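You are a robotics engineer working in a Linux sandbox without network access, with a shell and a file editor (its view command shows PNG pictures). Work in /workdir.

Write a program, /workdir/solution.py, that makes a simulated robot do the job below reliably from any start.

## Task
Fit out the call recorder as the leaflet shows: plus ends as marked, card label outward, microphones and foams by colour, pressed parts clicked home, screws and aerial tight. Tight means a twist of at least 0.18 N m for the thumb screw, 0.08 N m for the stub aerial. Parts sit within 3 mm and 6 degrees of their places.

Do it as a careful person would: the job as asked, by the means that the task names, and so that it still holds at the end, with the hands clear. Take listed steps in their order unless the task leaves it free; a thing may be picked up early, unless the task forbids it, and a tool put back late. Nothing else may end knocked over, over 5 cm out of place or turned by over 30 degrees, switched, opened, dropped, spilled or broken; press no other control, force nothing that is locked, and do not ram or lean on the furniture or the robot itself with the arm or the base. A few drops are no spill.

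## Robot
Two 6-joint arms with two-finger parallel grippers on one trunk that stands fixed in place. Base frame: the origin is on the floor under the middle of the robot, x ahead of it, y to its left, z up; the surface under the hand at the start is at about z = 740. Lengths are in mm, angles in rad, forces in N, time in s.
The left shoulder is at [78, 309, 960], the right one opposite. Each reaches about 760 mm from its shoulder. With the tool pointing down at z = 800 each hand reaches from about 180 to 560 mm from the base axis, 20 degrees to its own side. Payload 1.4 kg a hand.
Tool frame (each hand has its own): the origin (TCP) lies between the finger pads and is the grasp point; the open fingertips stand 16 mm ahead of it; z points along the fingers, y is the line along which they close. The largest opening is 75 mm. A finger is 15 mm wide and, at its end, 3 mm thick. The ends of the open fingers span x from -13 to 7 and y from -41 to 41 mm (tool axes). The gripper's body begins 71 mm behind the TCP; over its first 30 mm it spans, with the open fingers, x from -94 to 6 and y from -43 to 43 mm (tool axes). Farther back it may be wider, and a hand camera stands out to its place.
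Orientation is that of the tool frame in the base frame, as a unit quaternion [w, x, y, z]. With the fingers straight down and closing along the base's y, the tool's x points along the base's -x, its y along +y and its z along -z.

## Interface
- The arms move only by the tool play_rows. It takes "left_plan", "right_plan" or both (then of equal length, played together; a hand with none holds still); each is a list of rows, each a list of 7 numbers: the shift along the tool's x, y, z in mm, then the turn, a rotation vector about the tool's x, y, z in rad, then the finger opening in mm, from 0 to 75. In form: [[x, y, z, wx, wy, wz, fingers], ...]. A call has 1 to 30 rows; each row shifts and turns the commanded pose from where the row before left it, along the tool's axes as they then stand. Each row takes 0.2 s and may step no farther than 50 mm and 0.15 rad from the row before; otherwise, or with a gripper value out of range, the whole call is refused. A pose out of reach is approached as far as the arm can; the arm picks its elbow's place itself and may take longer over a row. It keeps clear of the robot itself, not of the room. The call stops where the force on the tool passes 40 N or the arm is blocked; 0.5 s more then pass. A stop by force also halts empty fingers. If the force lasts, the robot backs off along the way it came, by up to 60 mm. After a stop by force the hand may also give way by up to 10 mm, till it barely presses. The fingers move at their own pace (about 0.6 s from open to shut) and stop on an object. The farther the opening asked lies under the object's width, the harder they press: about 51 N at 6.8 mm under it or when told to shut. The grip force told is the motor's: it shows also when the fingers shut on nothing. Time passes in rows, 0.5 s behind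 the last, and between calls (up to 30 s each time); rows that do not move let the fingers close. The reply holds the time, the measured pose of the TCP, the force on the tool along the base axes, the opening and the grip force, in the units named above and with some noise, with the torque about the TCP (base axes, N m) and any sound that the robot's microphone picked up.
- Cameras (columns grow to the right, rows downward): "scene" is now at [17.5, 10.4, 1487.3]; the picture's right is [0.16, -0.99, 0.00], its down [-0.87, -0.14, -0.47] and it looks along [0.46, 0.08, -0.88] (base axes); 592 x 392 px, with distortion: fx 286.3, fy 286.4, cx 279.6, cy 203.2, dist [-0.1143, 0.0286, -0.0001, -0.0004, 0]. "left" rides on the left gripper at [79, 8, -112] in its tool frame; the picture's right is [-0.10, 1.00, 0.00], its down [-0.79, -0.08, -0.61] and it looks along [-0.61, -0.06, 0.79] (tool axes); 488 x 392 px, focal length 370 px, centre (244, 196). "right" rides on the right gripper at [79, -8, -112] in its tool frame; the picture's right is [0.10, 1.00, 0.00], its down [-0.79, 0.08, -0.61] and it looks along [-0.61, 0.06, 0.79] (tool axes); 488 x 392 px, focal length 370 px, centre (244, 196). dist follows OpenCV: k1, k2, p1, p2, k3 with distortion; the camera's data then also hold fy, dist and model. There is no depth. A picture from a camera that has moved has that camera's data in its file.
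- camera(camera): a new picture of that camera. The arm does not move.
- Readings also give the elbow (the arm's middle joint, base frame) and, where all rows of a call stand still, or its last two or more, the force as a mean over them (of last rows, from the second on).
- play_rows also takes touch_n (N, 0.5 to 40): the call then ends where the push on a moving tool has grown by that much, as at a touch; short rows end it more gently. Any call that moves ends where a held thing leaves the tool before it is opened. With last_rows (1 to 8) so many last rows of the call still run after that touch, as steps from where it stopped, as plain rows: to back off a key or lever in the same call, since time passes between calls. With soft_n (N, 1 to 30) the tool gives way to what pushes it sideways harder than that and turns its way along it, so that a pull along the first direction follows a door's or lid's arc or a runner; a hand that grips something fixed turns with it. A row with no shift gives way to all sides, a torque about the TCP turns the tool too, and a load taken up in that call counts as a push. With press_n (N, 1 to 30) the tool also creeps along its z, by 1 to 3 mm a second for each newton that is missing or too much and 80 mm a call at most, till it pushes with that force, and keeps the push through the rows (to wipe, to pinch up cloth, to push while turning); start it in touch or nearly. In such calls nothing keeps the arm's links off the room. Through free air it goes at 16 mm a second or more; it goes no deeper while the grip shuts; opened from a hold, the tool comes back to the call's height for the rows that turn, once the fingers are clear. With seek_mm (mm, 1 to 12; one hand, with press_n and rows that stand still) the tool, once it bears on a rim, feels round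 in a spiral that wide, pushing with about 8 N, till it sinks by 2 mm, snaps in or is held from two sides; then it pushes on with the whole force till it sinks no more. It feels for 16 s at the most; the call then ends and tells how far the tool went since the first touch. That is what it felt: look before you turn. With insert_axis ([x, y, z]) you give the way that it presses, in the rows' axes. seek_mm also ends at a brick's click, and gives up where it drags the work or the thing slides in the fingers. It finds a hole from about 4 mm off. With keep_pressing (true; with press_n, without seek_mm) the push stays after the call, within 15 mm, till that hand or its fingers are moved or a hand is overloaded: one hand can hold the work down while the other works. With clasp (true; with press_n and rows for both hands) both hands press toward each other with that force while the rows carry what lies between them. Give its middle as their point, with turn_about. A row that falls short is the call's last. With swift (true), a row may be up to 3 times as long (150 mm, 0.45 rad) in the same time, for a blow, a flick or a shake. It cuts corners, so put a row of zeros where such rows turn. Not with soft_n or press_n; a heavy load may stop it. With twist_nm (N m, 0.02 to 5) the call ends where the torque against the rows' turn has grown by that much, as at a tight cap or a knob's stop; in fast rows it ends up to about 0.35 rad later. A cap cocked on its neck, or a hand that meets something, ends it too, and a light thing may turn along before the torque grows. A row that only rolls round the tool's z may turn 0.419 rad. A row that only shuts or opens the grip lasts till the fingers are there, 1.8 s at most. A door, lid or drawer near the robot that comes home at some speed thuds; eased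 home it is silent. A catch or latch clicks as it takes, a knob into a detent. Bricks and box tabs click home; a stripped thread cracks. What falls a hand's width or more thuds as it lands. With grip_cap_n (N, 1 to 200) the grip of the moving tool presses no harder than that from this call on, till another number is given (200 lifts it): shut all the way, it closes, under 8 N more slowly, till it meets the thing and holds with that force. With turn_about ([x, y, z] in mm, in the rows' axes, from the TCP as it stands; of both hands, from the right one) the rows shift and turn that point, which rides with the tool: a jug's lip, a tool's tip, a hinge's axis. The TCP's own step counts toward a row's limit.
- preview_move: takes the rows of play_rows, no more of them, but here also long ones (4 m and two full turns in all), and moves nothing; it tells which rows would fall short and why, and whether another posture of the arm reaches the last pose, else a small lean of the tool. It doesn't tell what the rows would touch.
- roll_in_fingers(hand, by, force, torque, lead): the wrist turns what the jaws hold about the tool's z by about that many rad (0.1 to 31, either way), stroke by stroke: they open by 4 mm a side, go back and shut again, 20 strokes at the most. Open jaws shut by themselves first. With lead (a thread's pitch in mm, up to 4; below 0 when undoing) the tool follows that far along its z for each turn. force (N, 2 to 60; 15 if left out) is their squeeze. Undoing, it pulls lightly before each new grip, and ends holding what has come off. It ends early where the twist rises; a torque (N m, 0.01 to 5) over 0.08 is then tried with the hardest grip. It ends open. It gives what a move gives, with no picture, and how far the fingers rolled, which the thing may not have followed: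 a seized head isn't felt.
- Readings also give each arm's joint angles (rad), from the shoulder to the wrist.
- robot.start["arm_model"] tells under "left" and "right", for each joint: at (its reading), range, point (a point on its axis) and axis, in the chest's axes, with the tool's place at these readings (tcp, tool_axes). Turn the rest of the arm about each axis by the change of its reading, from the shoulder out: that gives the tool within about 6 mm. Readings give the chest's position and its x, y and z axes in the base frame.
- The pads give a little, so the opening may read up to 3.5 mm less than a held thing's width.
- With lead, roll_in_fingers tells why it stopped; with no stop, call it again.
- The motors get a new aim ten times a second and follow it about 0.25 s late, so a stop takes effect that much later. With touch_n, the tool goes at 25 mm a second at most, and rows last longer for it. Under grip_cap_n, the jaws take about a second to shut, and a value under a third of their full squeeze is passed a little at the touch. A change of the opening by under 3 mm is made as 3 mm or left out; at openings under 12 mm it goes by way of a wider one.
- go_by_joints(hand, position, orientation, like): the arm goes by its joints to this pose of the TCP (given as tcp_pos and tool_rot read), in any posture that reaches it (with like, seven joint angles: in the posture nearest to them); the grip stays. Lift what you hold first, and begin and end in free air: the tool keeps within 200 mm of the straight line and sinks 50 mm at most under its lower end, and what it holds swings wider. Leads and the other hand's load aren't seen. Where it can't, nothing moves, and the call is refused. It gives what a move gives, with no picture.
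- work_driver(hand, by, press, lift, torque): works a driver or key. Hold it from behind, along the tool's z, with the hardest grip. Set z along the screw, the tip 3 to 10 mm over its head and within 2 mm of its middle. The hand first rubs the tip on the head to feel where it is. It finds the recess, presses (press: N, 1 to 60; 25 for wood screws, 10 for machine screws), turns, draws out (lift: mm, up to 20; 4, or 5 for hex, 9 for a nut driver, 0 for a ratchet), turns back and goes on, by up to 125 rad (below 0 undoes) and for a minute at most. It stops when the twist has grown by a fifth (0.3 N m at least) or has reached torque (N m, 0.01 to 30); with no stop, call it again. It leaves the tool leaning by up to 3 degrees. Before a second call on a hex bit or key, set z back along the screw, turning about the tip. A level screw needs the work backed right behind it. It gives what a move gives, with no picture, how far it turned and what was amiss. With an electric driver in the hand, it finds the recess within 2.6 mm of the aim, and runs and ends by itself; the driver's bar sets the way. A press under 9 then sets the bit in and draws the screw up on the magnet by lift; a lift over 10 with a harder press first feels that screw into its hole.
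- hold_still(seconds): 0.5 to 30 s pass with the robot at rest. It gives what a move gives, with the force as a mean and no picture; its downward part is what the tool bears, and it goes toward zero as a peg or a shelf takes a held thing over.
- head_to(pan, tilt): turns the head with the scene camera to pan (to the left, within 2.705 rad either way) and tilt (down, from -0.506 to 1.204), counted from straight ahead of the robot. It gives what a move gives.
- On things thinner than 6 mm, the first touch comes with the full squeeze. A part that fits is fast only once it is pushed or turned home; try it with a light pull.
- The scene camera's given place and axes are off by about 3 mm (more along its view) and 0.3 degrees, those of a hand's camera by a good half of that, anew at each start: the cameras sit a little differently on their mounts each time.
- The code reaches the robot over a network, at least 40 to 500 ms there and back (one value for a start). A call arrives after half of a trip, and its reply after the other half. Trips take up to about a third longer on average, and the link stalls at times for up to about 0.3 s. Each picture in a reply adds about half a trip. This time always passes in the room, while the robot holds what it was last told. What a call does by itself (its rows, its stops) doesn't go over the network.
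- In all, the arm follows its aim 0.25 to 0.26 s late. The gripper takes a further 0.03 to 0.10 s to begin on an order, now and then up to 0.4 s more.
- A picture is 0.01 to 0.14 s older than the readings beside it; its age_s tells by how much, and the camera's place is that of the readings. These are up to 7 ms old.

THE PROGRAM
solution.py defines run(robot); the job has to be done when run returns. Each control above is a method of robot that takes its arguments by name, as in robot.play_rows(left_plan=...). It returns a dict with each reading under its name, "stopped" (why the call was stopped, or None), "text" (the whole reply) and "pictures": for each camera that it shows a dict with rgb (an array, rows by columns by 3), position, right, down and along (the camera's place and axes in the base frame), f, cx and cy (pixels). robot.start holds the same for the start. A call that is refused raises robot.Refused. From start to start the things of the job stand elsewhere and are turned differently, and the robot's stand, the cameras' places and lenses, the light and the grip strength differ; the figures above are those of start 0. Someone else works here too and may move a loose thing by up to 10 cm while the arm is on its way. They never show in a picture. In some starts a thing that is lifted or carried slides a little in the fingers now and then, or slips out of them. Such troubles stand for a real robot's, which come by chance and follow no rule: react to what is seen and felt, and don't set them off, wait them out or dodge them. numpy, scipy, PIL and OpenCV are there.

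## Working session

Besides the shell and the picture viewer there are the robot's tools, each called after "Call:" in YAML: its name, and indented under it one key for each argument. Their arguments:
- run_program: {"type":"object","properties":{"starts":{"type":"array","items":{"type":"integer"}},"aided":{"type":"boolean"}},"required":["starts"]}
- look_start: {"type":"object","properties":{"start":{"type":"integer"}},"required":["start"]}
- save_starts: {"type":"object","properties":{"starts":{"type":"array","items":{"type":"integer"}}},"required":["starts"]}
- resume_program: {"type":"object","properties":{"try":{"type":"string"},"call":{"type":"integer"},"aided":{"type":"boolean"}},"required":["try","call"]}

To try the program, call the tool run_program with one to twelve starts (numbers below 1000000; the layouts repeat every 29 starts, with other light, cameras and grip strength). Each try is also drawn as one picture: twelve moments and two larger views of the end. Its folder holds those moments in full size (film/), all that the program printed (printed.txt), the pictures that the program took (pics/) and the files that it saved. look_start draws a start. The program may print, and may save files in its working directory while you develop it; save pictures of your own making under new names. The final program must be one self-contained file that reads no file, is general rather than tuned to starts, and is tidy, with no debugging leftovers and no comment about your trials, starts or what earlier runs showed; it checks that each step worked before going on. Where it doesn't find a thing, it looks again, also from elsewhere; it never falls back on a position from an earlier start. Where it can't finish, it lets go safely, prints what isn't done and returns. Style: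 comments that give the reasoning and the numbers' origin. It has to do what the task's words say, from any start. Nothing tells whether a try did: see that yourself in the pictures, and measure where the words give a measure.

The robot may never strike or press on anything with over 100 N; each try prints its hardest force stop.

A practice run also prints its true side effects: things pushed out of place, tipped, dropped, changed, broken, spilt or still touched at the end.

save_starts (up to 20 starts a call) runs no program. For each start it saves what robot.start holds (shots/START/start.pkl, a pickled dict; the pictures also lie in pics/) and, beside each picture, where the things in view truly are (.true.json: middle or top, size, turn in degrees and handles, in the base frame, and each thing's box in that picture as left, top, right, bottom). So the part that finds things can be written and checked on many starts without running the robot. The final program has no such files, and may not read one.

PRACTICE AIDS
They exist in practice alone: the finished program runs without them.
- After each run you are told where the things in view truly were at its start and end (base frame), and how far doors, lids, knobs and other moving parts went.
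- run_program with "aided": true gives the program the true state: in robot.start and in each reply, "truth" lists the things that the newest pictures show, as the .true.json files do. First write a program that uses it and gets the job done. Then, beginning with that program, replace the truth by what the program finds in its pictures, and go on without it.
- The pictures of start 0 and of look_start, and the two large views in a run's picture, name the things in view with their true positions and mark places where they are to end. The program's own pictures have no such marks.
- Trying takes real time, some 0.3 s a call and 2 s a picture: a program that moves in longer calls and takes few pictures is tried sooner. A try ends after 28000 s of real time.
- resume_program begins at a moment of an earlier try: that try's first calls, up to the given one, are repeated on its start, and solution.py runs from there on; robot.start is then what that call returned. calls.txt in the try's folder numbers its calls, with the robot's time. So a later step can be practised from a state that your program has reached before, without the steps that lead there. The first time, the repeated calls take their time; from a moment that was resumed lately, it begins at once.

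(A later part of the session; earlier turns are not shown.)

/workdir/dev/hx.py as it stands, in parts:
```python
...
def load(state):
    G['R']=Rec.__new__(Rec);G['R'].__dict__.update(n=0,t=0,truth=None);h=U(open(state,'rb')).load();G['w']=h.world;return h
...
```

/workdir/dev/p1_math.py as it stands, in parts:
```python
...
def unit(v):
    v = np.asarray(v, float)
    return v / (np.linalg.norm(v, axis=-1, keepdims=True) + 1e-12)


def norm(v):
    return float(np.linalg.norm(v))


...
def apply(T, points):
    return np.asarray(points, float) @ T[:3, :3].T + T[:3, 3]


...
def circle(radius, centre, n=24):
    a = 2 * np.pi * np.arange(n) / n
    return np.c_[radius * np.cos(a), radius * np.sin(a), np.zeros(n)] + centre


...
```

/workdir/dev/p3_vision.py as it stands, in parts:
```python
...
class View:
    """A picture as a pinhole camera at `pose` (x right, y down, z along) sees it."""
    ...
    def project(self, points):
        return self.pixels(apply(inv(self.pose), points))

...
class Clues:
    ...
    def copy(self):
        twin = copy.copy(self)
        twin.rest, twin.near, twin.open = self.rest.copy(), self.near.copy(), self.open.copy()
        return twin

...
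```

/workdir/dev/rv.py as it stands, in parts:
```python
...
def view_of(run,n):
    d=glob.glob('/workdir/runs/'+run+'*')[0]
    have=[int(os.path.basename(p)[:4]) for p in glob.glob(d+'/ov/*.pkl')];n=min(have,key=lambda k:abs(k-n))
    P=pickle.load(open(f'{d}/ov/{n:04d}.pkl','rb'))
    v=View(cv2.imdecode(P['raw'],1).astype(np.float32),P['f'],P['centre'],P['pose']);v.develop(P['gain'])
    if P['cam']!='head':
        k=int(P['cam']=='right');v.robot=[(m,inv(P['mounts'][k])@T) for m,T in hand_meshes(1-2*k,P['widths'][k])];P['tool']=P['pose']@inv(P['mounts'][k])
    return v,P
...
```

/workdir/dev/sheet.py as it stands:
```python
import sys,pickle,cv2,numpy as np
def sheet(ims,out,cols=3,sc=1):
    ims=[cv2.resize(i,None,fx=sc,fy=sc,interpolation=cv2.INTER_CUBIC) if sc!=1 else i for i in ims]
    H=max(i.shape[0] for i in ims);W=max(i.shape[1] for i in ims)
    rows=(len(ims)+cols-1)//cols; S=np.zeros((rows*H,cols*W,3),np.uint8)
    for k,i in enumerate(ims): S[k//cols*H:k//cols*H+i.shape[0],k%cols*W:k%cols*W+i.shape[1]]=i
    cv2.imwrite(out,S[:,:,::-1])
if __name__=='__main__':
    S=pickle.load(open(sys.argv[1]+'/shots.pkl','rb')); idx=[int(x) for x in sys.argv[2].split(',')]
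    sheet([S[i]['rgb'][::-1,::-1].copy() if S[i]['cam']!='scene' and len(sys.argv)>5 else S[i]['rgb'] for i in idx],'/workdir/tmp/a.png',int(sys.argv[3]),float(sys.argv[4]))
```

View /workdir/runs/024_start59/film.png

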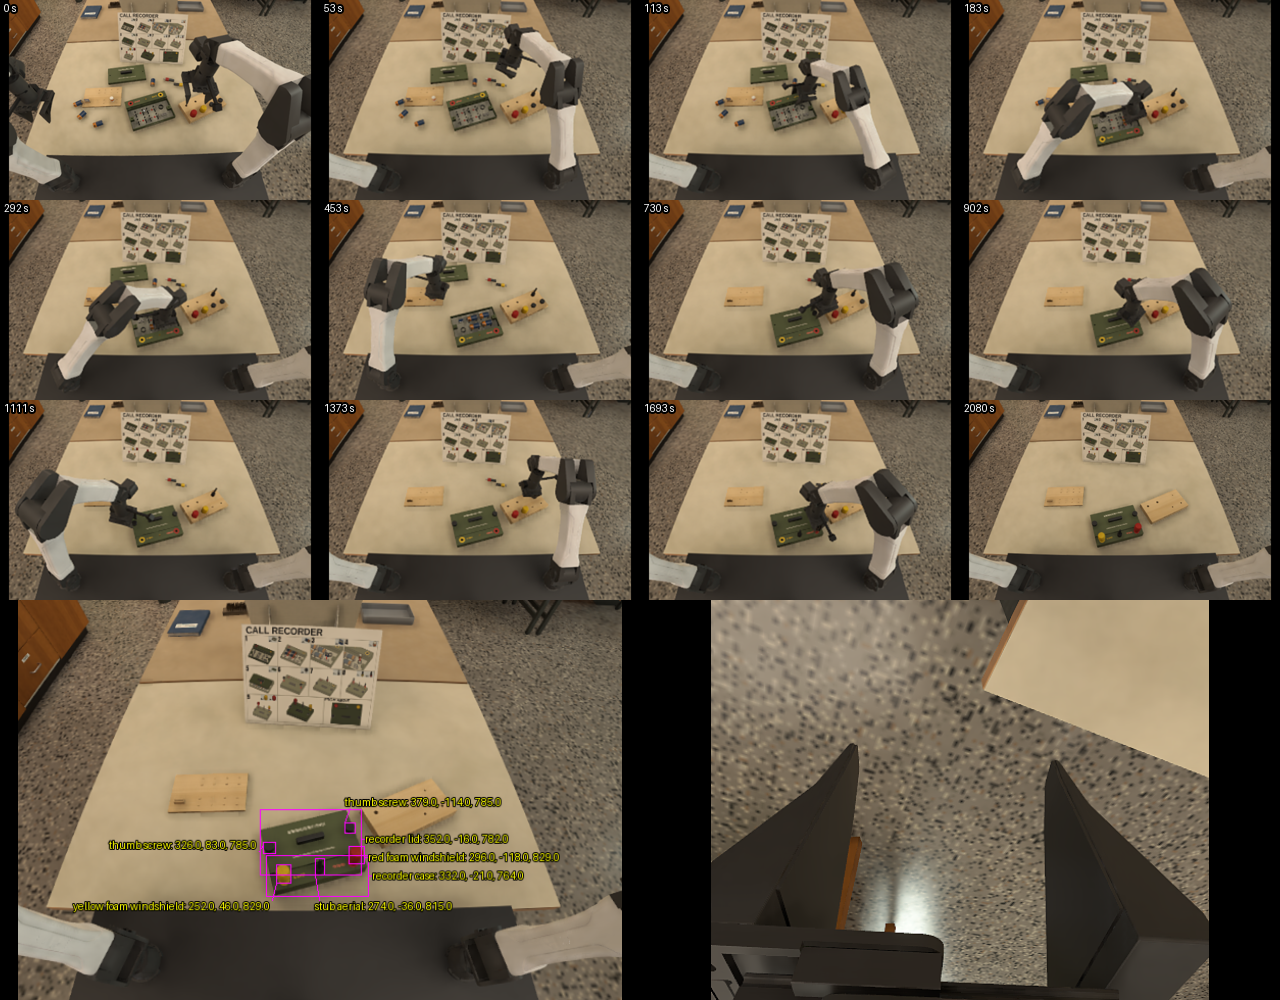

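```bash
cd /workdir/runs; for s in 59 63 70 78; do echo "--- $s"; grep "!!\|check \|relay\|case to\|lost\|drawn\|thud\|crack" 024_start$s/log.txt | sed 's/np.float64//g' | cut -c1-130 | grep -v "check cell . True"; done
```

```text
--- 59
[38 89] case to [330. -25.] 1.83 right 45 [-0.08  0.25 -0.97] []
[211 360] check cell 4 False False 0 True [ 2.3  10.6   0.01] [373.0, -2.0, 770.0] yaw 105.0 tilt 1 [332.0, -20.0, 764.0] yaw 105.
[251 426] drawn 1.0 [-0.93  3.    8.22] [1.8, -3.6, 1.3]
[264 444] check card True True 1 True [ 0.63 -0.87  0.03] [359.0, 56.0, 762.0] yaw 106.0 tilt 0 [332.0, -20.0, 764.0] yaw 105.0 ti
[296 489] check drier True False 1 True [ 1.7  -0.18  0.02] [313.0, 44.0, 761.0] yaw 91.0 tilt 0 [332.0, -20.0, 764.0] yaw 105.0 t
[296 489] relay lid left 15.8 [360. 280. 734.] [0. 0. 1.]
[382 610] check lid True False 1 True [1.78 0.15 0.  ] [353.0, -15.0, 782.0] yaw 105.0 tilt 0 [332.0, -20.0, 764.0] yaw 105.0 tilt
[415 660] check screw 2 False False 0 True [0.63 4.81 0.01] [379.0, -113.0, 791.0] yaw -31.0 tilt 0 [332.0, -20.0, 764.0] yaw 105.
[556 943] check screw 2 False False 0 True [0.47 0.28 0.01] [379.0, -113.0, 786.0] yaw -36.0 tilt 0 [332.0, -20.0, 764.0] yaw 105.
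[590 1003] check screw 2 True True 0 True [0.31 0.2  0.  ] [379.0, -114.0, 785.0] yaw 94.0 tilt 0 [332.0, -21.0, 764.0] yaw 105.0 
[626 1058] check screw 1 False False 0 True [0.16 5.6  0.  ] [326.0, 83.0, 791.0] yaw -11.0 tilt 0 [332.0, -21.0, 764.0] yaw 105.0
[761 1346] check screw 1 True True 0 True [0.14 0.55 0.  ] [326.0, 83.0, 785.0] yaw 99.0 tilt 0 [332.0, -21.0, 764.0] yaw 105.0 ti
[806 1415] check aerial False False 0 True [0.75 2.45 0.  ] [274.0, -36.0, 818.0] yaw -132.0 tilt 0 [332.0, -21.0, 764.0] yaw 105.
[895 1596] check aerial True True 0 True [ 0.16 -0.08  0.  ] [274.0, -36.0, 815.0] yaw -148.0 tilt 0 [332.0, -21.0, 764.0] yaw 105
[933 1650] check red microphone False False 0 True [0.92 2.22 0.03] [296.0, -118.0, 802.0] yaw -99.0 tilt 0 [332.0, -21.0, 764.0] 
[936 1659] !! Trying again: the red microphone is not where it was
[965 1698] check red microphone True True 1 True [0.22 0.76 0.01] [296.0, -118.0, 801.0] yaw -99.0 tilt 0 [332.0, -21.0, 764.0] ya
[965 1698] relay yellow microphone right 14.4 [297.   137.   752.25] [ 0.71  0.71 -0.07]
[1037 1812] check yellow microphone False False 0 True [0.81 1.87 0.03] [252.0, 46.0, 802.0] yaw 83.0 tilt 0 [332.0, -21.0, 764.0]
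[1058 1842] check yellow microphone True True 1 True [0.96 0.99 0.02] [252.0, 46.0, 801.0] yaw 83.0 tilt 0 [332.0, -21.0, 764.0] y
[1097 1906] check red foam False False 0 True [ 1.67 -3.44  0.01] [296.0, -118.0, 830.0] yaw 158.0 tilt 0 [332.0, -21.0, 764.0] ya
[1110 1928] check red foam True True 1 True [ 0.27 -0.81  0.01] [296.0, -118.0, 829.0] yaw 158.0 tilt 0 [332.0, -21.0, 764.0] yaw 
[1158 1994] check yellow foam False False 0 True [ 3.   11.57  0.19] [249.0, 48.0, 843.0] yaw 158.0 tilt 12 [332.0, -21.0, 764.0] 
[1194 2054] check yellow foam False False 0 True [0.48 0.64 0.  ] [252.0, 46.0, 830.0] yaw -143.0 tilt 0 [332.0, -21.0, 764.0] yaw
[1207 2071] check yellow foam True True 1 True [0.31 0.42 0.  ] [252.0, 46.0, 829.0] yaw -142.0 tilt 0 [332.0, -21.0, 764.0] yaw 1
[1210 2080] !! The recorder is fitted out.
--- 63
[35 80] case to [370.  50.] 1.83 left 2.8 [ 0.3  -0.57 -0.77] ['cell 2', 'cell 3']
[35 80] relay cell 2 right 5.2 [ 377.01 -177.01  752.71] [-0.71  0.71 -0.  ]
[60 122] case to [370.  50.] 1.83 left 2.8 [ 0.3  -0.57 -0.77] ['cell 3']
[60 122] relay cell 3 right 5.6 [ 400.   -144.05  752.71] [ 0.  1. -0.]
[85 164] case to [370.  50.] 1.83 left 2.8 [ 0.3  -0.57 -0.77] []
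[279 487] drawn -1.0 [ 0.36 -4.13  7.36] [-3.2, 4.8, 3.2]
[282 492] !! Trying again: the card stuck 6 mm over its place
[298 513] drawn -1.0 [ 0.49 -4.48  7.95] [-2.6, 4.5, 1.8]
[301 518] !! Trying again: the card stuck 6 mm over its place
[317 538] drawn -1.0 [ 0.44 -4.22  8.  ] [-2.5, 4.1, 3.5]
[320 543] !! Trying again: the card stuck 6 mm over its place
[339 566] drawn -1.0 [ 1.39 -5.16  9.08] [-2.3, 4.8, 4.0]
[342 571] !! Trying again: the card stuck 6 mm over its place
[357 590] drawn -1.0 [ 0.76 -5.4   8.59] [-1.7, 2.4, 4.8]
[360 595] !! Trying again: the card stuck 6 mm over its place
[376 615] drawn -1.0 [ 0.72 -5.43  8.34] [0.7, 1.7, 4.9]
[388 632] check card True True 1 True [0.76 0.1  0.03] [395.0, 123.0, 762.0] yaw 109.0 tilt 0 [372.0, 46.0, 764.0] yaw 108.0 tilt 
[422 679] check drier True False 1 True [ 1.74 -0.07  0.04] [349.0, 108.0, 761.0] yaw -100.0 tilt 0 [372.0, 46.0, 764.0] yaw 108.0
[422 679] relay lid left 14.4 [400. 400. 734.] [0. 0. 1.]
[443 711] !! Trying again: stopped in row 7 (left hand): the held thing left the tool; the commanded pose is now the measured one
[444 712] lost lid
[457 731] relay lid left 14.5 [400. 400. 734.] [0. 0. 1.]
[519 826] check lid True False 1 True [0.64 0.2  0.01] [392.0, 53.0, 782.0] yaw 108.0 tilt 0 [372.0, 46.0, 764.0] yaw 108.0 tilt 0
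[556 886] check screw 2 False False 0 True [0.53 5.09 0.01] [423.0, -45.0, 791.0] yaw -40.0 tilt 0 [372.0, 46.0, 764.0] yaw 108.0 
[699 1175] check screw 2 True True 0 True [ 0.09 -0.37  0.01] [423.0, -45.0, 785.0] yaw 74.0 tilt 0 [372.0, 46.0, 764.0] yaw 108.0
[699 1175] relay screw 1 right 10.8 [ 360.   -137.1   752.76] [-0. -1. -0.]
[764 1283] check screw 1 False False 0 True [0.53 6.84 0.01] [360.0, 149.0, 791.0] yaw -177.0 tilt 0 [372.0, 46.0, 764.0] yaw 108.
[875 1550] check screw 1 True True 0 True [0.57 0.09 0.  ] [359.0, 149.0, 785.0] yaw -67.0 tilt 0 [371.0, 46.0, 764.0] yaw 108.0 t
[911 1609] check aerial False False 0 True [0.48 4.03 0.01] [314.0, 27.0, 818.0] yaw 144.0 tilt 0 [371.0, 46.0, 764.0] yaw 108.0 t
[1030 1884] check aerial False False 0 True [0.11 0.32 0.  ] [315.0, 27.0, 815.0] yaw 142.0 tilt 0 [372.0, 46.0, 764.0] yaw 108.0 
[1101 2026] check aerial True True 0 True [0.06 0.33 0.  ] [315.0, 27.0, 815.0] yaw 142.0 tilt 0 [372.0, 46.0, 764.0] yaw 108.0 ti
[1121 2070] relay red microphone right 15.9 [ 297.   -137.    752.25] [ 0.71 -0.71 -0.07]
[1200 2189] check red microphone False False 0 True [1.29 1.62 0.05] [341.0, -54.0, 802.0] yaw -36.0 tilt 0 [372.0, 46.0, 764.0] y
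[1220 2221] check red microphone True True 1 True [0.44 0.71 0.01] [342.0, -54.0, 801.0] yaw -35.0 tilt 0 [372.0, 46.0, 764.0] yaw
[1220 2221] relay yellow microphone right 14.1 [ 360.   -127.48  752.25] [-0.   -1.   -0.07]
[1285 2330] check yellow microphone False False 0 True [1.52 1.19 0.  ] [288.0, 108.0, 802.0] yaw -125.0 tilt 0 [372.0, 46.0, 764.
[1315 2380] check yellow microphone True True 1 True [ 0.4  -0.81  0.01] [288.0, 108.0, 801.0] yaw -124.0 tilt 0 [372.0, 46.0, 764
[1375 2469] check red foam False False 0 True [0.19 0.3  0.01] [342.0, -54.0, 830.0] yaw 100.0 tilt 0 [372.0, 46.0, 764.0] yaw 108
[1388 2491] check red foam True True 1 True [ 0.31 -0.74  0.01] [342.0, -54.0, 829.0] yaw 101.0 tilt 0 [372.0, 46.0, 764.0] yaw 10
[1438 2563] check yellow foam False False 0 True [ 0.67 -0.97  0.01] [288.0, 108.0, 830.0] yaw 145.0 tilt 0 [372.0, 46.0, 764.0] y
[1457 2598] check yellow foam True True 1 True [0.31 0.36 0.01] [288.0, 108.0, 829.0] yaw 145.0 tilt 0 [372.0, 46.0, 764.0] yaw 10
[1461 2608] !! The recorder is fitted out.
--- 70
[13 30] lost red microphone
[30 62] case to [ 390. -150.] -2.62 right 45 [ 0.01  0.26 -0.97] ['cell 2']
[30 62] relay cell 2 right 3.3 [302.99  57.01 752.71] [ 0.71 -0.71 -0.  ]
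[57 110] case to [ 350. -100.] 3.14 right 45 [-0. -0. -1.] ['cell 1']
[57 110] relay cell 1 left 4.3 [337.01 177.01 752.71] [-0.71 -0.71 -0.  ]
[77 146] !! Trying again: stopped in row 1 (left hand): the held thing left the tool; the commanded pose is now the measured one
[78 147] lost cell 1
[85 165] case to [ 370. -150.] -2.88 right 45 [ 0.01  0.26 -0.97] []
[292 484] check cell 3 False False 0 True [2.19 4.35 0.03] [355.0, -108.0, 764.0] yaw -165.0 tilt 2 [374.0, -149.0, 764.0] yaw -16
[360 580] drawn -1.0 [16.07 -0.58 10.38] [-2.0, 1.5, 5.0]
[374 601] check card False False 1 True [17.48 -1.51  0.02] [316.0, -125.0, 762.0] yaw -165.0 tilt 0 [374.0, -149.0, 764.0] yaw -1
[414 659] drawn -1.0 [-0.03 -0.24 10.09] [-3.4, -1.8, 8.3]
[417 664] !! Trying again: the card stuck 12 mm over its place
[439 690] drawn -1.0 [-0.41 -0.05  9.95] [-3.6, -2.2, 8.1]
[442 695] !! Trying again: the card stuck 12 mm over its place
[461 718] drawn -1.0 [-1.13  0.04 10.22] [-1.4, -0.9, 8.9]
[464 723] !! Trying again: the card stuck 12 mm over its place
[484 747] drawn -1.0 [-1.09  0.4   9.26] [-3.9, -2.6, 7.5]
[487 752] !! Trying again: the card stuck 11 mm over its place
[514 785] drawn -1.0 [0.43 0.6  9.91] [-3.3, -0.3, 7.5]
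[517 790] !! Trying again: the card stuck 12 mm over its place
[537 815] drawn -1.0 [-0.95  0.56  9.96] [-2.5, -1.6, 7.7]
[540 820] !! Trying again: the card stuck 12 mm over its place
--- 78
[32 85] case to [310. -25.] 1.57 left 45 [ 0.05 -0.25 -0.97] ['screw 2']
[32 85] relay screw 2 right 4.8 [263.81 176.19 752.76] [ 0.71 -0.71 -0.  ]
[57 133] case to [310. -25.] 1.57 left 45 [ 0.05 -0.25 -0.97] []
[257 505] drawn 1.0 [-0.48  1.43  9.45] [0.5, -3.1, 9.4]
[260 510] !! Trying again: the card stuck 11 mm over its place
[274 530] drawn 1.0 [-0.44  1.56  9.28] [-0.3, -3.9, 9.7]
[277 536] !! Trying again: the card stuck 11 mm over its place
[292 556] drawn 1.0 [-0.49  3.52  6.54] [1.2, -4.8, 2.6]
[302 571] check card True True 1 True [ 0.89 -0.62  0.02] [362.0, 36.0, 762.0] yaw 90.0 tilt 0 [316.0, -31.0, 764.0] yaw 90.0 tilt
[341 630] check drier True False 0 True [ 0.73 -0.95  0.02] [314.0, 36.0, 761.0] yaw 8.0 tilt 0 [316.0, -31.0, 764.0] yaw 90.0 til
[360 674] relay lid left 13.8 [480.  80. 734.] [0. 0. 1.]
[427 775] check lid True False 1 True [0.92 0.82 0.01] [338.0, -31.0, 782.0] yaw 90.0 tilt 0 [316.0, -31.0, 764.0] yaw 90.0 tilt 0
[463 845] check screw 2 False False 0 True [0.64 6.18 0.01] [337.0, -133.0, 791.0] yaw -79.0 tilt 0 [316.0, -31.0, 764.0] yaw 90.0
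[511 924] check screw 2 False True 0 True [0.3  5.63 0.  ] [337.0, -133.0, 790.0] yaw 158.0 tilt 0 [316.0, -31.0, 764.0] yaw 90.0 
[612 1177] check screw 2 True True 0 True [0.45 0.44 0.  ] [336.0, -134.0, 785.0] yaw 33.0 tilt 0 [316.0, -32.0, 764.0] yaw 90.0 t
[612 1177] relay screw 1 right 9.2 [303.81 143.81 752.76] [ 0.71  0.71 -0.  ]
[687 1311] check screw 1 False False 0 True [0.81 6.13 0.01] [338.0, 70.0, 791.0] yaw 106.0 tilt 0 [316.0, -32.0, 764.0] yaw 90.0 
[820 1582] check screw 1 True True 0 True [0.39 1.43 0.  ] [338.0, 70.0, 786.0] yaw 9.0 tilt 0 [316.0, -32.0, 764.0] yaw 89.0 tilt
[855 1641] check aerial False False 0 True [0.31 3.9  0.  ] [256.0, -31.0, 818.0] yaw 55.0 tilt 0 [316.0, -32.0, 764.0] yaw 89.0 t
[936 1851] check aerial True True 0 True [0.18 0.44 0.  ] [256.0, -31.0, 815.0] yaw 56.0 tilt 0 [316.0, -32.0, 764.0] yaw 89.0 til
[976 1920] check red microphone False False 0 True [1.75 1.38 0.04] [255.0, -116.0, 802.0] yaw -66.0 tilt 0 [316.0, -32.0, 764.0] 
[998 1956] check red microphone True True 1 True [0.85 0.42 0.02] [255.0, -116.0, 801.0] yaw -64.0 tilt 0 [316.0, -32.0, 764.0] ya
[1044 2033] check yellow microphone True True 1 True [ 0.1  -0.35  0.01] [257.0, 54.0, 801.0] yaw 129.0 tilt 0 [316.0, -32.0, 764.
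[1090 2100] check red foam False False 0 True [1.15 1.83 0.02] [255.0, -116.0, 830.0] yaw -19.0 tilt 0 [316.0, -32.0, 764.0] yaw 8
[1103 2120] check red foam True True 1 True [ 0.43 -0.82  0.  ] [255.0, -116.0, 829.0] yaw -19.0 tilt 0 [316.0, -32.0, 764.0] yaw 
[1156 2204] check yellow foam False False 0 True [0.25 0.01 0.02] [257.0, 54.0, 830.0] yaw 143.0 tilt 0 [316.0, -32.0, 764.0] yaw 
[1172 2237] check yellow foam True True 1 True [ 0.37 -0.22  0.  ] [257.0, 54.0, 829.0] yaw 143.0 tilt 0 [316.0, -32.0, 764.0] yaw
[1175 2246] !! The recorder is fitted out.
```

```bash
cd /workdir; for s in 59 63 78 70; do echo $s; awk '/===== card/{p=1} p&&/hop|glided|check card|in hand|drawn|bear|>>|lifted|at grip/{print} /check card True/{exit}' runs/024_start$s/log.txt | sed 's/np.float64//g'| cut -c1-120 | head -24; done
```

```text
59
[238 404] at grip 14 [ 0.51  0.77 -1.5   0.    0.    0.01]
[240 407] lifted [ 0.92  3.81  2.51 -0.01  0.01  0.  ]
[247 420] in hand [-2.35  0.44 -0.75  0.    0.01 -0.01] case:[1.  0.5 0.7] card:[ 0.1 -0.6  1. ]
[250 424] hop [0.03 0.33] -> [-0.54  1.2   7.99] [0.2, 0.8, 3.3] [1.12 1.41]
[251 426] drawn 1.0 [-0.93  3.    8.22] [1.8, -3.6, 1.3]
[252 428] glided [-0.88  0.5   4.65] [-2.0, 1.3, 3.7]
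[253 430] bear 6.0 [ 0.24 -0.68 -1.62] [2.0, -1.4, 8.4] None None
[255 433] bear 5.33 [-0.32  0.33 -1.59] [0.7, -0.2, 7.2] None None
[256 434] bear 10.67 [-0.57  0.21 -3.5 ] [1.2, -1.7, 12.1] None None
[257 436]    >> heard: snap
[257 436] bear 16.0 [-0.8   0.41 -8.1 ] [2.0, -1.8, 17.2] None None
[264 444] check card True True 1 True [ 0.63 -0.87  0.03] [359.0, 56.0, 762.0] yaw 106.0 tilt 0 [332.0, -20.0, 764.0] ya
63
[265 464] at grip 14 [ 0.33  0.6  -1.    0.    0.   -0.  ]
[267 468] lifted [ 0.81  2.08  1.61 -0.   -0.   -0.  ]
[274 480] in hand [-2.26  0.14  1.04  0.    0.    0.  ] case:[-5.7 -1.9  0.4] card:[-5.6 -3.3  2.4]
[278 486] hop [ 0.09 -0.13] -> [ 0.62 -3.09  6.96] [1.7, -0.2, 5.2] [1.12 1.46]
[279 487] drawn -1.0 [ 0.36 -4.13  7.36] [-3.2, 4.8, 3.2]
[280 489] glided [ 0.42 -0.96  6.13] [0.5, 0.3, 4.3]
[281 491] bear 6.0 [-1.13  0.62 -1.77] [1.1, -0.1, 6.8] None None
[293 505] in hand [-2.34  0.32  1.09  0.    0.   -0.01] case:[-5.9 -2.8  0.4] card:[-5.  -3.3  2.3]
[297 511] hop [-0.5  -0.37] -> [ 1.   -2.32  7.63] [0.4, 0.4, 2.0] [1.09 1.43]
[298 513] drawn -1.0 [ 0.49 -4.48  7.95] [-2.6, 4.5, 1.8]
[299 514] glided [ 0.36 -0.92  6.6 ] [0.6, -0.4, 3.8]
[300 516] bear 6.0 [-1.13  0.62 -1.92] [0.7, -0.3, 7.5] None None
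[312 530] in hand [-2.37  0.4   1.11  0.    0.   -0.02] case:[-6.  -2.7  0.4] card:[-5.2 -3.8  2.8]
[316 536] hop [-0.44 -0.29] -> [ 0.81 -2.33  7.79] [-0.2, -0.6, 3.4] [1.08 1.42]
[317 538] drawn -1.0 [ 0.44 -4.22  8.  ] [-2.5, 4.1, 3.5]
[318 540] glided [ 0.41 -0.84  6.57] [0.3, -0.8, 4.9]
[319 541] bear 6.0 [-1.12  0.62 -1.99] [1.1, -0.5, 7.5] None None
[333 556] in hand [-2.39  0.44  1.11 -0.    0.   -0.02] case:[-6.  -1.5  0.4] card:[-5.4 -3.   2.4]
[338 564] hop [0.08 0.5 ] -> [-1.02  1.15 10.99] [0.8, -1.0, 7.5] [1.08 1.43]
[339 566] drawn -1.0 [ 1.39 -5.16  9.08] [-2.3, 4.8, 4.0]
[340 568] glided [ 0.68 -1.91  6.5 ] [0.9, -0.6, 5.3]
[341 570] bear 6.0 [-1.28  0.7  -2.04] [-0.4, 1.1, 7.2] None None
[353 583] in hand [-2.4   0.46  1.11 -0.    0.   -0.02] case:[-6.1 -2.3  0.4] card:[-5.7 -4.   2.9]
[356 588] hop [ 0.08 -0.01] -> [-0.85  0.54 11.13] [0.5, -0.9, 8.2] [1.08 1.41]
78
[242 477] at grip 14 [ 0.03 -0.77 -1.08 -0.   -0.03  0.03]
[244 481] lifted [ 2.58  2.72  5.83 -0.02  0.01  0.  ]
[252 496] in hand [ 0.3   0.33 -0.65  0.   -0.03 -0.  ] case:[-4.   2.1  1.1] card:[-4.7  1.1  1.7]
[256 502] hop [-0.1  -0.33] -> [-0.48 -0.24  9.78] [1.5, -0.6, 8.3] [1.1  1.42]
[257 505] drawn 1.0 [-0.48  1.43  9.45] [0.5, -3.1, 9.4]
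[258 507] glided [-1.02 -2.06  9.99] [-2.3, 2.5, 6.7]
[259 509] bear 6.0 [-0.1   0.03 -0.35] [-0.5, -0.3, 9.7] None None
[270 523] in hand [ 0.2   0.33 -0.67  0.   -0.03 -0.  ] case:[-4.   2.1  0.9] card:[-3.9  0.4  2.3]
[273 528] hop [0.26 0.11] -> [-0.71 -0.14  9.69] [0.3, 0.4, 7.0] [1.07 1.39]
[274 530] drawn 1.0 [-0.44  1.56  9.28] [-0.3, -3.9, 9.7]
[275 532] glided [-1.13 -1.89  9.91] [-2.3, 2.1, 6.3]
[276 534] bear 6.0 [-0.26 -0.28 -0.35] [0.1, -0.5, 10.9] None None
[287 548] in hand [ 0.16  0.37 -0.69  0.   -0.03 -0.01] case:[-4.   2.1  0.8] card:[-4.7  1.   2.4]
[291 554] hop [ 0.08 -0.17] -> [-1.07  1.91  6.81] [-0.3, 0.1, 3.3] [1.06 1.38]
[292 556] drawn 1.0 [-0.49  3.52  6.54] [1.2, -4.8, 2.6]
[293 558] glided [-1.18  0.32  3.77] [-2.3, 0.8, 3.3]
[294 560] bear 5.33 [-0.   -0.08 -1.67] [0.5, -0.8, 6.3] None None
[295 562]    >> heard: snap
[295 562] bear 10.67 [-0.24 -0.37 -6.48] [1.3, -2.6, 14.1] None None
[302 571] check card True True 1 True [ 0.89 -0.62  0.02] [362.0, 36.0, 762.0] yaw 90.0 tilt 0 [316.0, -31.0, 764.0] yaw
70
[329 539] at grip 14 [ 1.03 -0.36  1.01  0.01  0.   -0.  ]
[331 542] lifted [ 0.78 -1.44  3.67  0.01  0.   -0.  ]
[338 551] in hand [ 2.01 -0.17  0.95 -0.   -0.01 -0.01] case:[-9.  -0.7  0.4] card:[-8.  -0.2  0.1]
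[347 563] hop [ 0.11 -0.61] -> [ 1.41 -3.5  12.71] [0.4, -2.8, 1.3] [1.36 1.11]
[352 569] hop [0.11 1.32] -> [ 1.23 -3.94 12.46] [0.4, -2.9, 2.2] [1.36 1.11]
[359 578] hop [-1.98  0.05] -> [ 0.59 -4.58 11.12] [0.1, -1.4, 4.9] [1.36 1.11]
[360 580] drawn -1.0 [16.07 -0.58 10.38] [-2.0, 1.5, 5.0]
[361 582] glided [19.07 -4.81  2.4 ] [0.0, 0.4, -0.2]
[362 584] bear 5.33 [-1.55  1.9  -5.25] [-0.6, 0.7, 5.3] None None
[363 586] bear 10.67 [-1.96  1.89 -6.85] [-0.9, 2.0, 11.3] None None
[364 587] bear 16.0 [-2.56  1.8  -7.99] [0.5, -1.7, 18.2] None None
[365 589] bear 21.33 [ -3.67   3.68 -10.69] [0.7, -1.5, 22.9] None None
[366 590] bear 26.67 [ -4.8    5.   -14.71] [0.1, -0.6, 27.4] None None
[367 592] bear 32.0 [ -5.43   5.45 -17.9 ] [-0.2, -2.1, 34.2] None None
[374 601] check card False False 1 True [17.48 -1.51  0.02] [316.0, -125.0, 762.0] yaw -165.0 tilt 0 [374.0, -149.0, 764
[397 637] at grip 14 [-0.19 -0.15  0.1  -0.   -0.    0.01]
[399 640] lifted [ 3.39 -0.03  0.43 -0.    0.01 -0.02]
[406 648] in hand [ 0.87 -0.45 -0.31 -0.   -0.    0.01] case:[-8.6 -0.4  0.3] card:[-7.   0.8  2.9]
[413 657] hop [-0.08  0.6 ] -> [-1.43 -0.17 10.19] [2.2, 0.2, 12.2] [1.28 1.11]
[414 659] drawn -1.0 [-0.03 -0.24 10.09] [-3.4, -1.8, 8.3]
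[415 661] glided [-3.16 -0.72 11.52] [2.0, -0.1, 10.5]
[416 663] bear 6.0 [-0.57 -0.31 -0.66] [1.5, 0.8, 11.9] None None
[429 676] in hand [ 0.9  -0.61 -0.34 -0.   -0.    0.02] case:[-8.6 -0.4  0.3] card:[-6.9  0.5  2.3]
[438 688] hop [ 0.45 -0.43] -> [-1.46 -0.51  9.83] [1.2, 0.8, 10.6] [1.23 1.08]
```

```bash
cd /workdir/dev; cat > /tmp/t5.py <<'E'
from rv import *
L=[]
for d in glob.glob('/workdir/runs/02[134]*'):
    for p in sorted(glob.glob(d+'/ov/*.pkl')):
        P=pickle.load(open(p,'rb'))
        if P['cam']=='head' or 'case' not in P['things'] or 'card' not in P['things']: continue
        C=P['things']['case'];s=apply(C,(66,-46,14))
        if norm(P['things']['card'][:3,3]-s)<70 or ('lid' in P['things'] and norm(P['things']['lid'][:3,3]-s)<150): continue
        v=View(np.zeros((392,488,3),np.float32),P['f'],P['centre'],P['pose']);uv=v.project(s);ray=apply(inv(C),P['pose'][:3,3])-(66,-46,14)
        if ((uv>50)&(uv<(440,170))).all() and norm(ray)<215: L.append((os.path.basename(d),int(os.path.basename(p)[:4]),ray))
print(len(L))
pick=[min(L,key=lambda l:norm(l[2]))]
while len(pick)<6: pick.append(max(L,key=lambda l:min(norm(unit(l[2])-unit(p[2])) for p in pick)-norm(l[2])/800))
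ims=[]
for run,n,ray in pick:
    v,P=view_of(run,n);C=P['things']['case'];sc=5;crop=90
    im=cv2.resize((255*np.clip(v.rgb/230,0,1)**.8).astype(np.uint8),None,fx=sc,fy=sc,interpolation=cv2.INTER_CUBIC)
    for h,col in((0,(255,0,0)),(9.5,(0,255,0)),(14,(0,128,255))):
        for x in(-12,12):
            for y in (-1,1):
                u=np.rint((v.project(apply(C,(66+x,-46+y,7+h)))+.5)*sc-.5).astype(int);cv2.circle(im,tuple(map(int,u)),2,col,-1)
    c=(v.project(apply(C,(66,-46,14)))*sc-crop*sc/2).astype(int).clip(0);ims.append(im[c[1]:c[1]+crop*sc,c[0]:c[0]+crop*sc].copy());print(run,n,ray)
sheet(ims,'/workdir/tmp/a.png',3,1)
E
PYTHONPATH=.:$PYTHONPATH python /tmp/t5.py
```

```text
3
021_start45 54 [ 74.97 -36.85  75.58]
024_start70 207 [ 50.96 -69.37 176.95]
021_start45 54 [ 74.97 -36.85  75.58]
021_start45 54 [ 74.97 -36.85  75.58]
021_start45 54 [ 74.97 -36.85  75.58]
021_start45 54 [ 74.97 -36.85  75.58]
```

View /workdir/tmp/a.png

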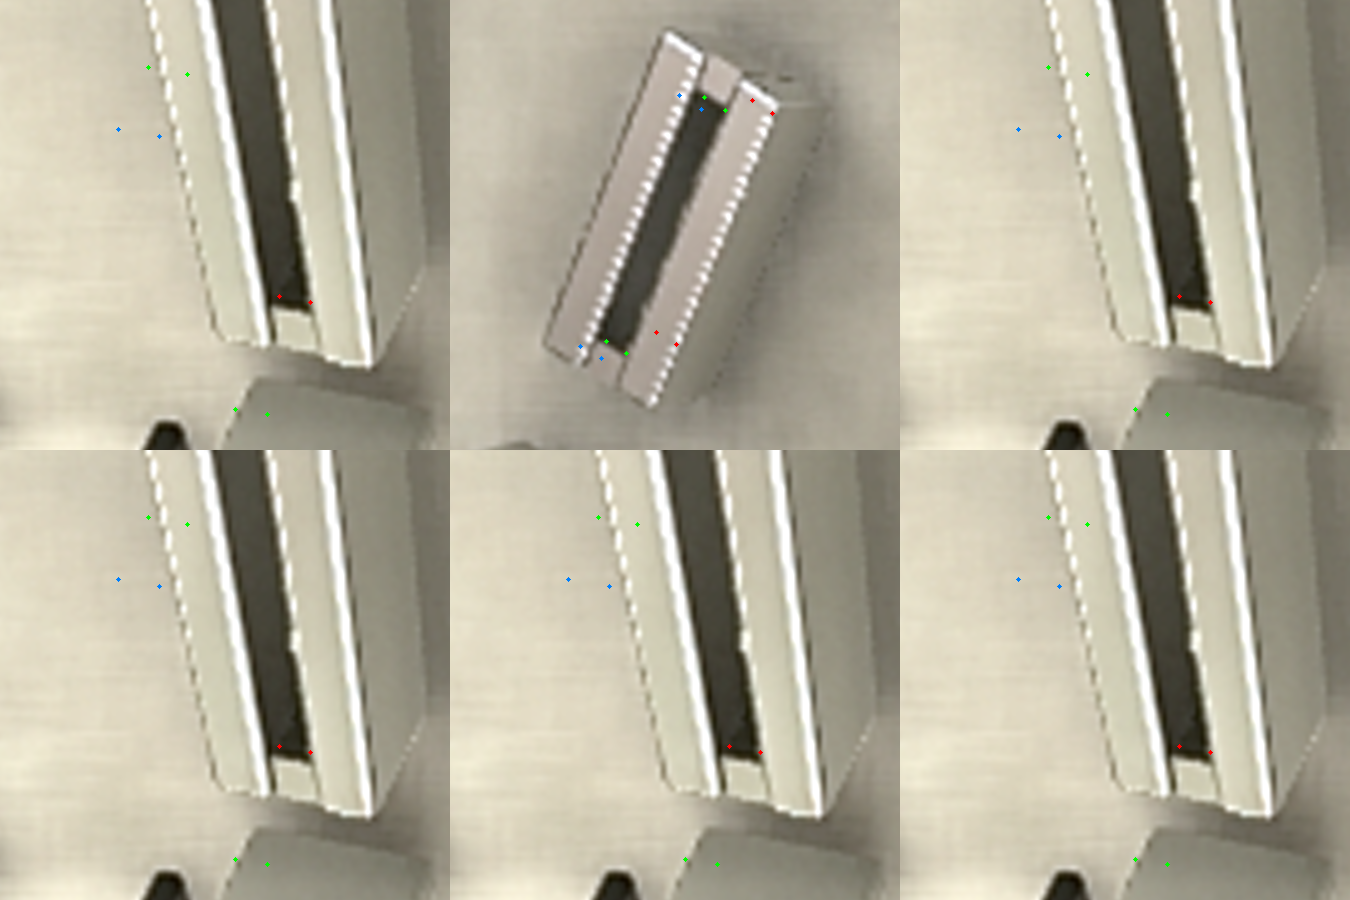

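```bash
cd /workdir; for s in 78 63 59; do echo $s; grep " stroke" runs/024_start$s/log.txt | sed 's/np.float64//g; s/stopped in row/STOP/; s/(.* hand): the//; s/by the amount.*//; s/; the comm.*//' | awk '/strokes of/{print substr($0,1,60); next} {gsub(/[][,]/," "); printf "%s:%s/%s%s  ", $4,$5,$6, ($0~/STOP/? " S" $(18) : ""); } /strokes of/{print ""}' | sed 's/\[[0-9]* [0-9]*\] strokes/\nstrokes/g'; echo; done; grep " stroke" runs/024_start78/log.txt | awk -F'[][ ]' '$2>780 && $2<830' | cut -c1-190
```

```text
78

strokes of 3.9 right 45.5 [337.0, -133.0, 791.0] y
0:0.01/0.7 S11  1:0.05/1.6 S10  2:0.02/1.7 S4  3:0.03/2.1 S4  
strokes of 3.9 right 45.5 [337.0, -133.0, 790.0] y
0:0.06/5.6  1:0.01/9.1  2:0.0/12.7  3:0.02/13.4 S10  4:0.05/17.0  5:0.01/20.5  6:0.05/24.1  7:0.06/27.6  8:0.04/27.8 S4  9:0.02/31.3  10:0.35/33.1 S19  11:0.43/33.1 S3  
strokes of 3.9 left 45.5 [338.0, 70.0, 791.0] yaw
0:0.06/2.0 S20  1:0.03/2.1 S4  2:0.07/2.1 S4  3:0.03/5.6  4:0.03/9.2  5:0.04/12.7  6:0.05/16.2  7:0.03/19.7  8:0.02/20.8 S12  9:0.05/21.0 S5  10:0.05/24.5  11:0.05/24.6 S4  12:0.0/24.7 S4  
strokes of 2.88 right 27.8 [256.0, -31.0, 818.0] 
0:0.03/2.5  1:0.02/5.0  2:0.04/7.5  3:0.04/10.1  4:0.06/12.6  5:0.03/15.1  6:0.21/17.6  7:0.18/20.1  8:0.17/22.7  9:0.23/25.2  10:0.24/27.7  
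63

strokes of 3.9 right 45.5 [423.0, -45.0, 791.0] ya
0:0.05/3.6  1:0.04/7.2  2:0.04/7.4 S4  3:0.04/11.0  4:0.04/14.5  5:0.04/18.1  6:0.05/18.2 S4  7:0.05/21.8  8:0.03/25.4  9:0.03/29.0  10:0.07/32.6  11:0.34/36.1  12:0.26/36.4 S4  
strokes of 3.67 left 45.5 [360.0, 149.0, 791.0] y
0:0.06/3.3  1:0.05/6.6  2:0.02/9.8  3:0.04/13.1  4:0.05/16.4  5:0.03/19.7  6:0.05/22.9  7:0.02/26.2  8:0.03/29.5  9:0.49/32.7  10:0.15/33.0 S5  
strokes of 3.9 left 33.8 [314.0, 27.0, 818.0] yaw
0:0.02/3.6  1:0.07/7.1  2:0.05/10.7  3:0.02/14.2  4:0.14/17.8  5:0.13/21.3  6:0.2/24.8  7:0.19/28.4  8:0.22/31.9  9:0.18/35.4  10:0.3/39.0  
strokes of 3.9 left 27.8 [315.0, 27.0, 815.0] ya
0:0.13/42.5  1:0.19/46.1  2:0.16/49.6  3:0.31/53.1  4:0.21/56.7  
59

strokes of 3.67 right 45.5 [379.0, -113.0, 791.0] 
0:0.03/0.6 S9  1:0.05/3.9  2:0.04/7.1  3:0.06/7.2 S4  4:0.02/7.3 S4  5:0.03/7.3 S4  6:0.06/10.6  7:0.04/13.9  8:0.03/14.0 S4  9:0.05/17.2  10:0.05/20.5  11:0.03/21.9 S15  12:0.01/22.6 S10  13:0.02/22.7 S4  14:0.03/25.9  15:0.06/29.2  
strokes of 3.67 right 45.5 [379.0, -113.0, 786.0] 
0:0.1/32.5  1:0.09/32.8 S5  2:0.25/32.8 S3  
strokes of 3.9 left 45.5 [326.0, 83.0, 791.0] yaw
0:0.02/3.6  1:0.04/3.7 S4  2:0.02/3.9 S5  3:0.03/7.4  4:0.04/8.4 S11  5:0.02/11.9  6:0.02/15.4  7:0.02/18.9  8:0.06/22.4  9:0.07/25.9  10:0.05/29.4  11:0.57/32.9  12:0.31/33.4 S8  
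strokes of 3.4 right 27.8 [274.0, -36.0, 818.0] y
0:0.03/3.0  1:0.02/6.0  2:0.03/9.0  3:0.0/12.1  4:0.03/15.1  5:0.2/18.1  6:0.17/18.7 S9  7:0.17/19.0 S7  
[788 1526]  stroke 9 0.05 21.0 [-2.55  0.99  0.48 -0.   -0.01  2.58] [0.3, -0.6, 2.4] 24.5 stopped in row 5 (left hand): the torque grew by the amount asked; the commanded pose is now the me
[798 1547]  stroke 10 0.05 24.5 [-1.23  0.22  1.87 -0.01 -0.01 -0.08] [2.7, -0.1, 4.0] 23.8 
[808 1566]  stroke 11 0.05 24.6 [-0.75  1.14  1.36  0.   -0.    2.61] [0.0, -0.3, 2.4] 24.5 stopped in row 4 (left hand): the torque grew by the amount asked; the commanded pose is now the m
[814 1575]  stroke 12 0.0 24.7 [-1.9   2.03  0.34 -0.    0.    2.49] [0.1, -0.8, 2.9] 24.5 stopped in row 4 (left hand): the torque grew by the amount asked; the commanded pose is now the me
```

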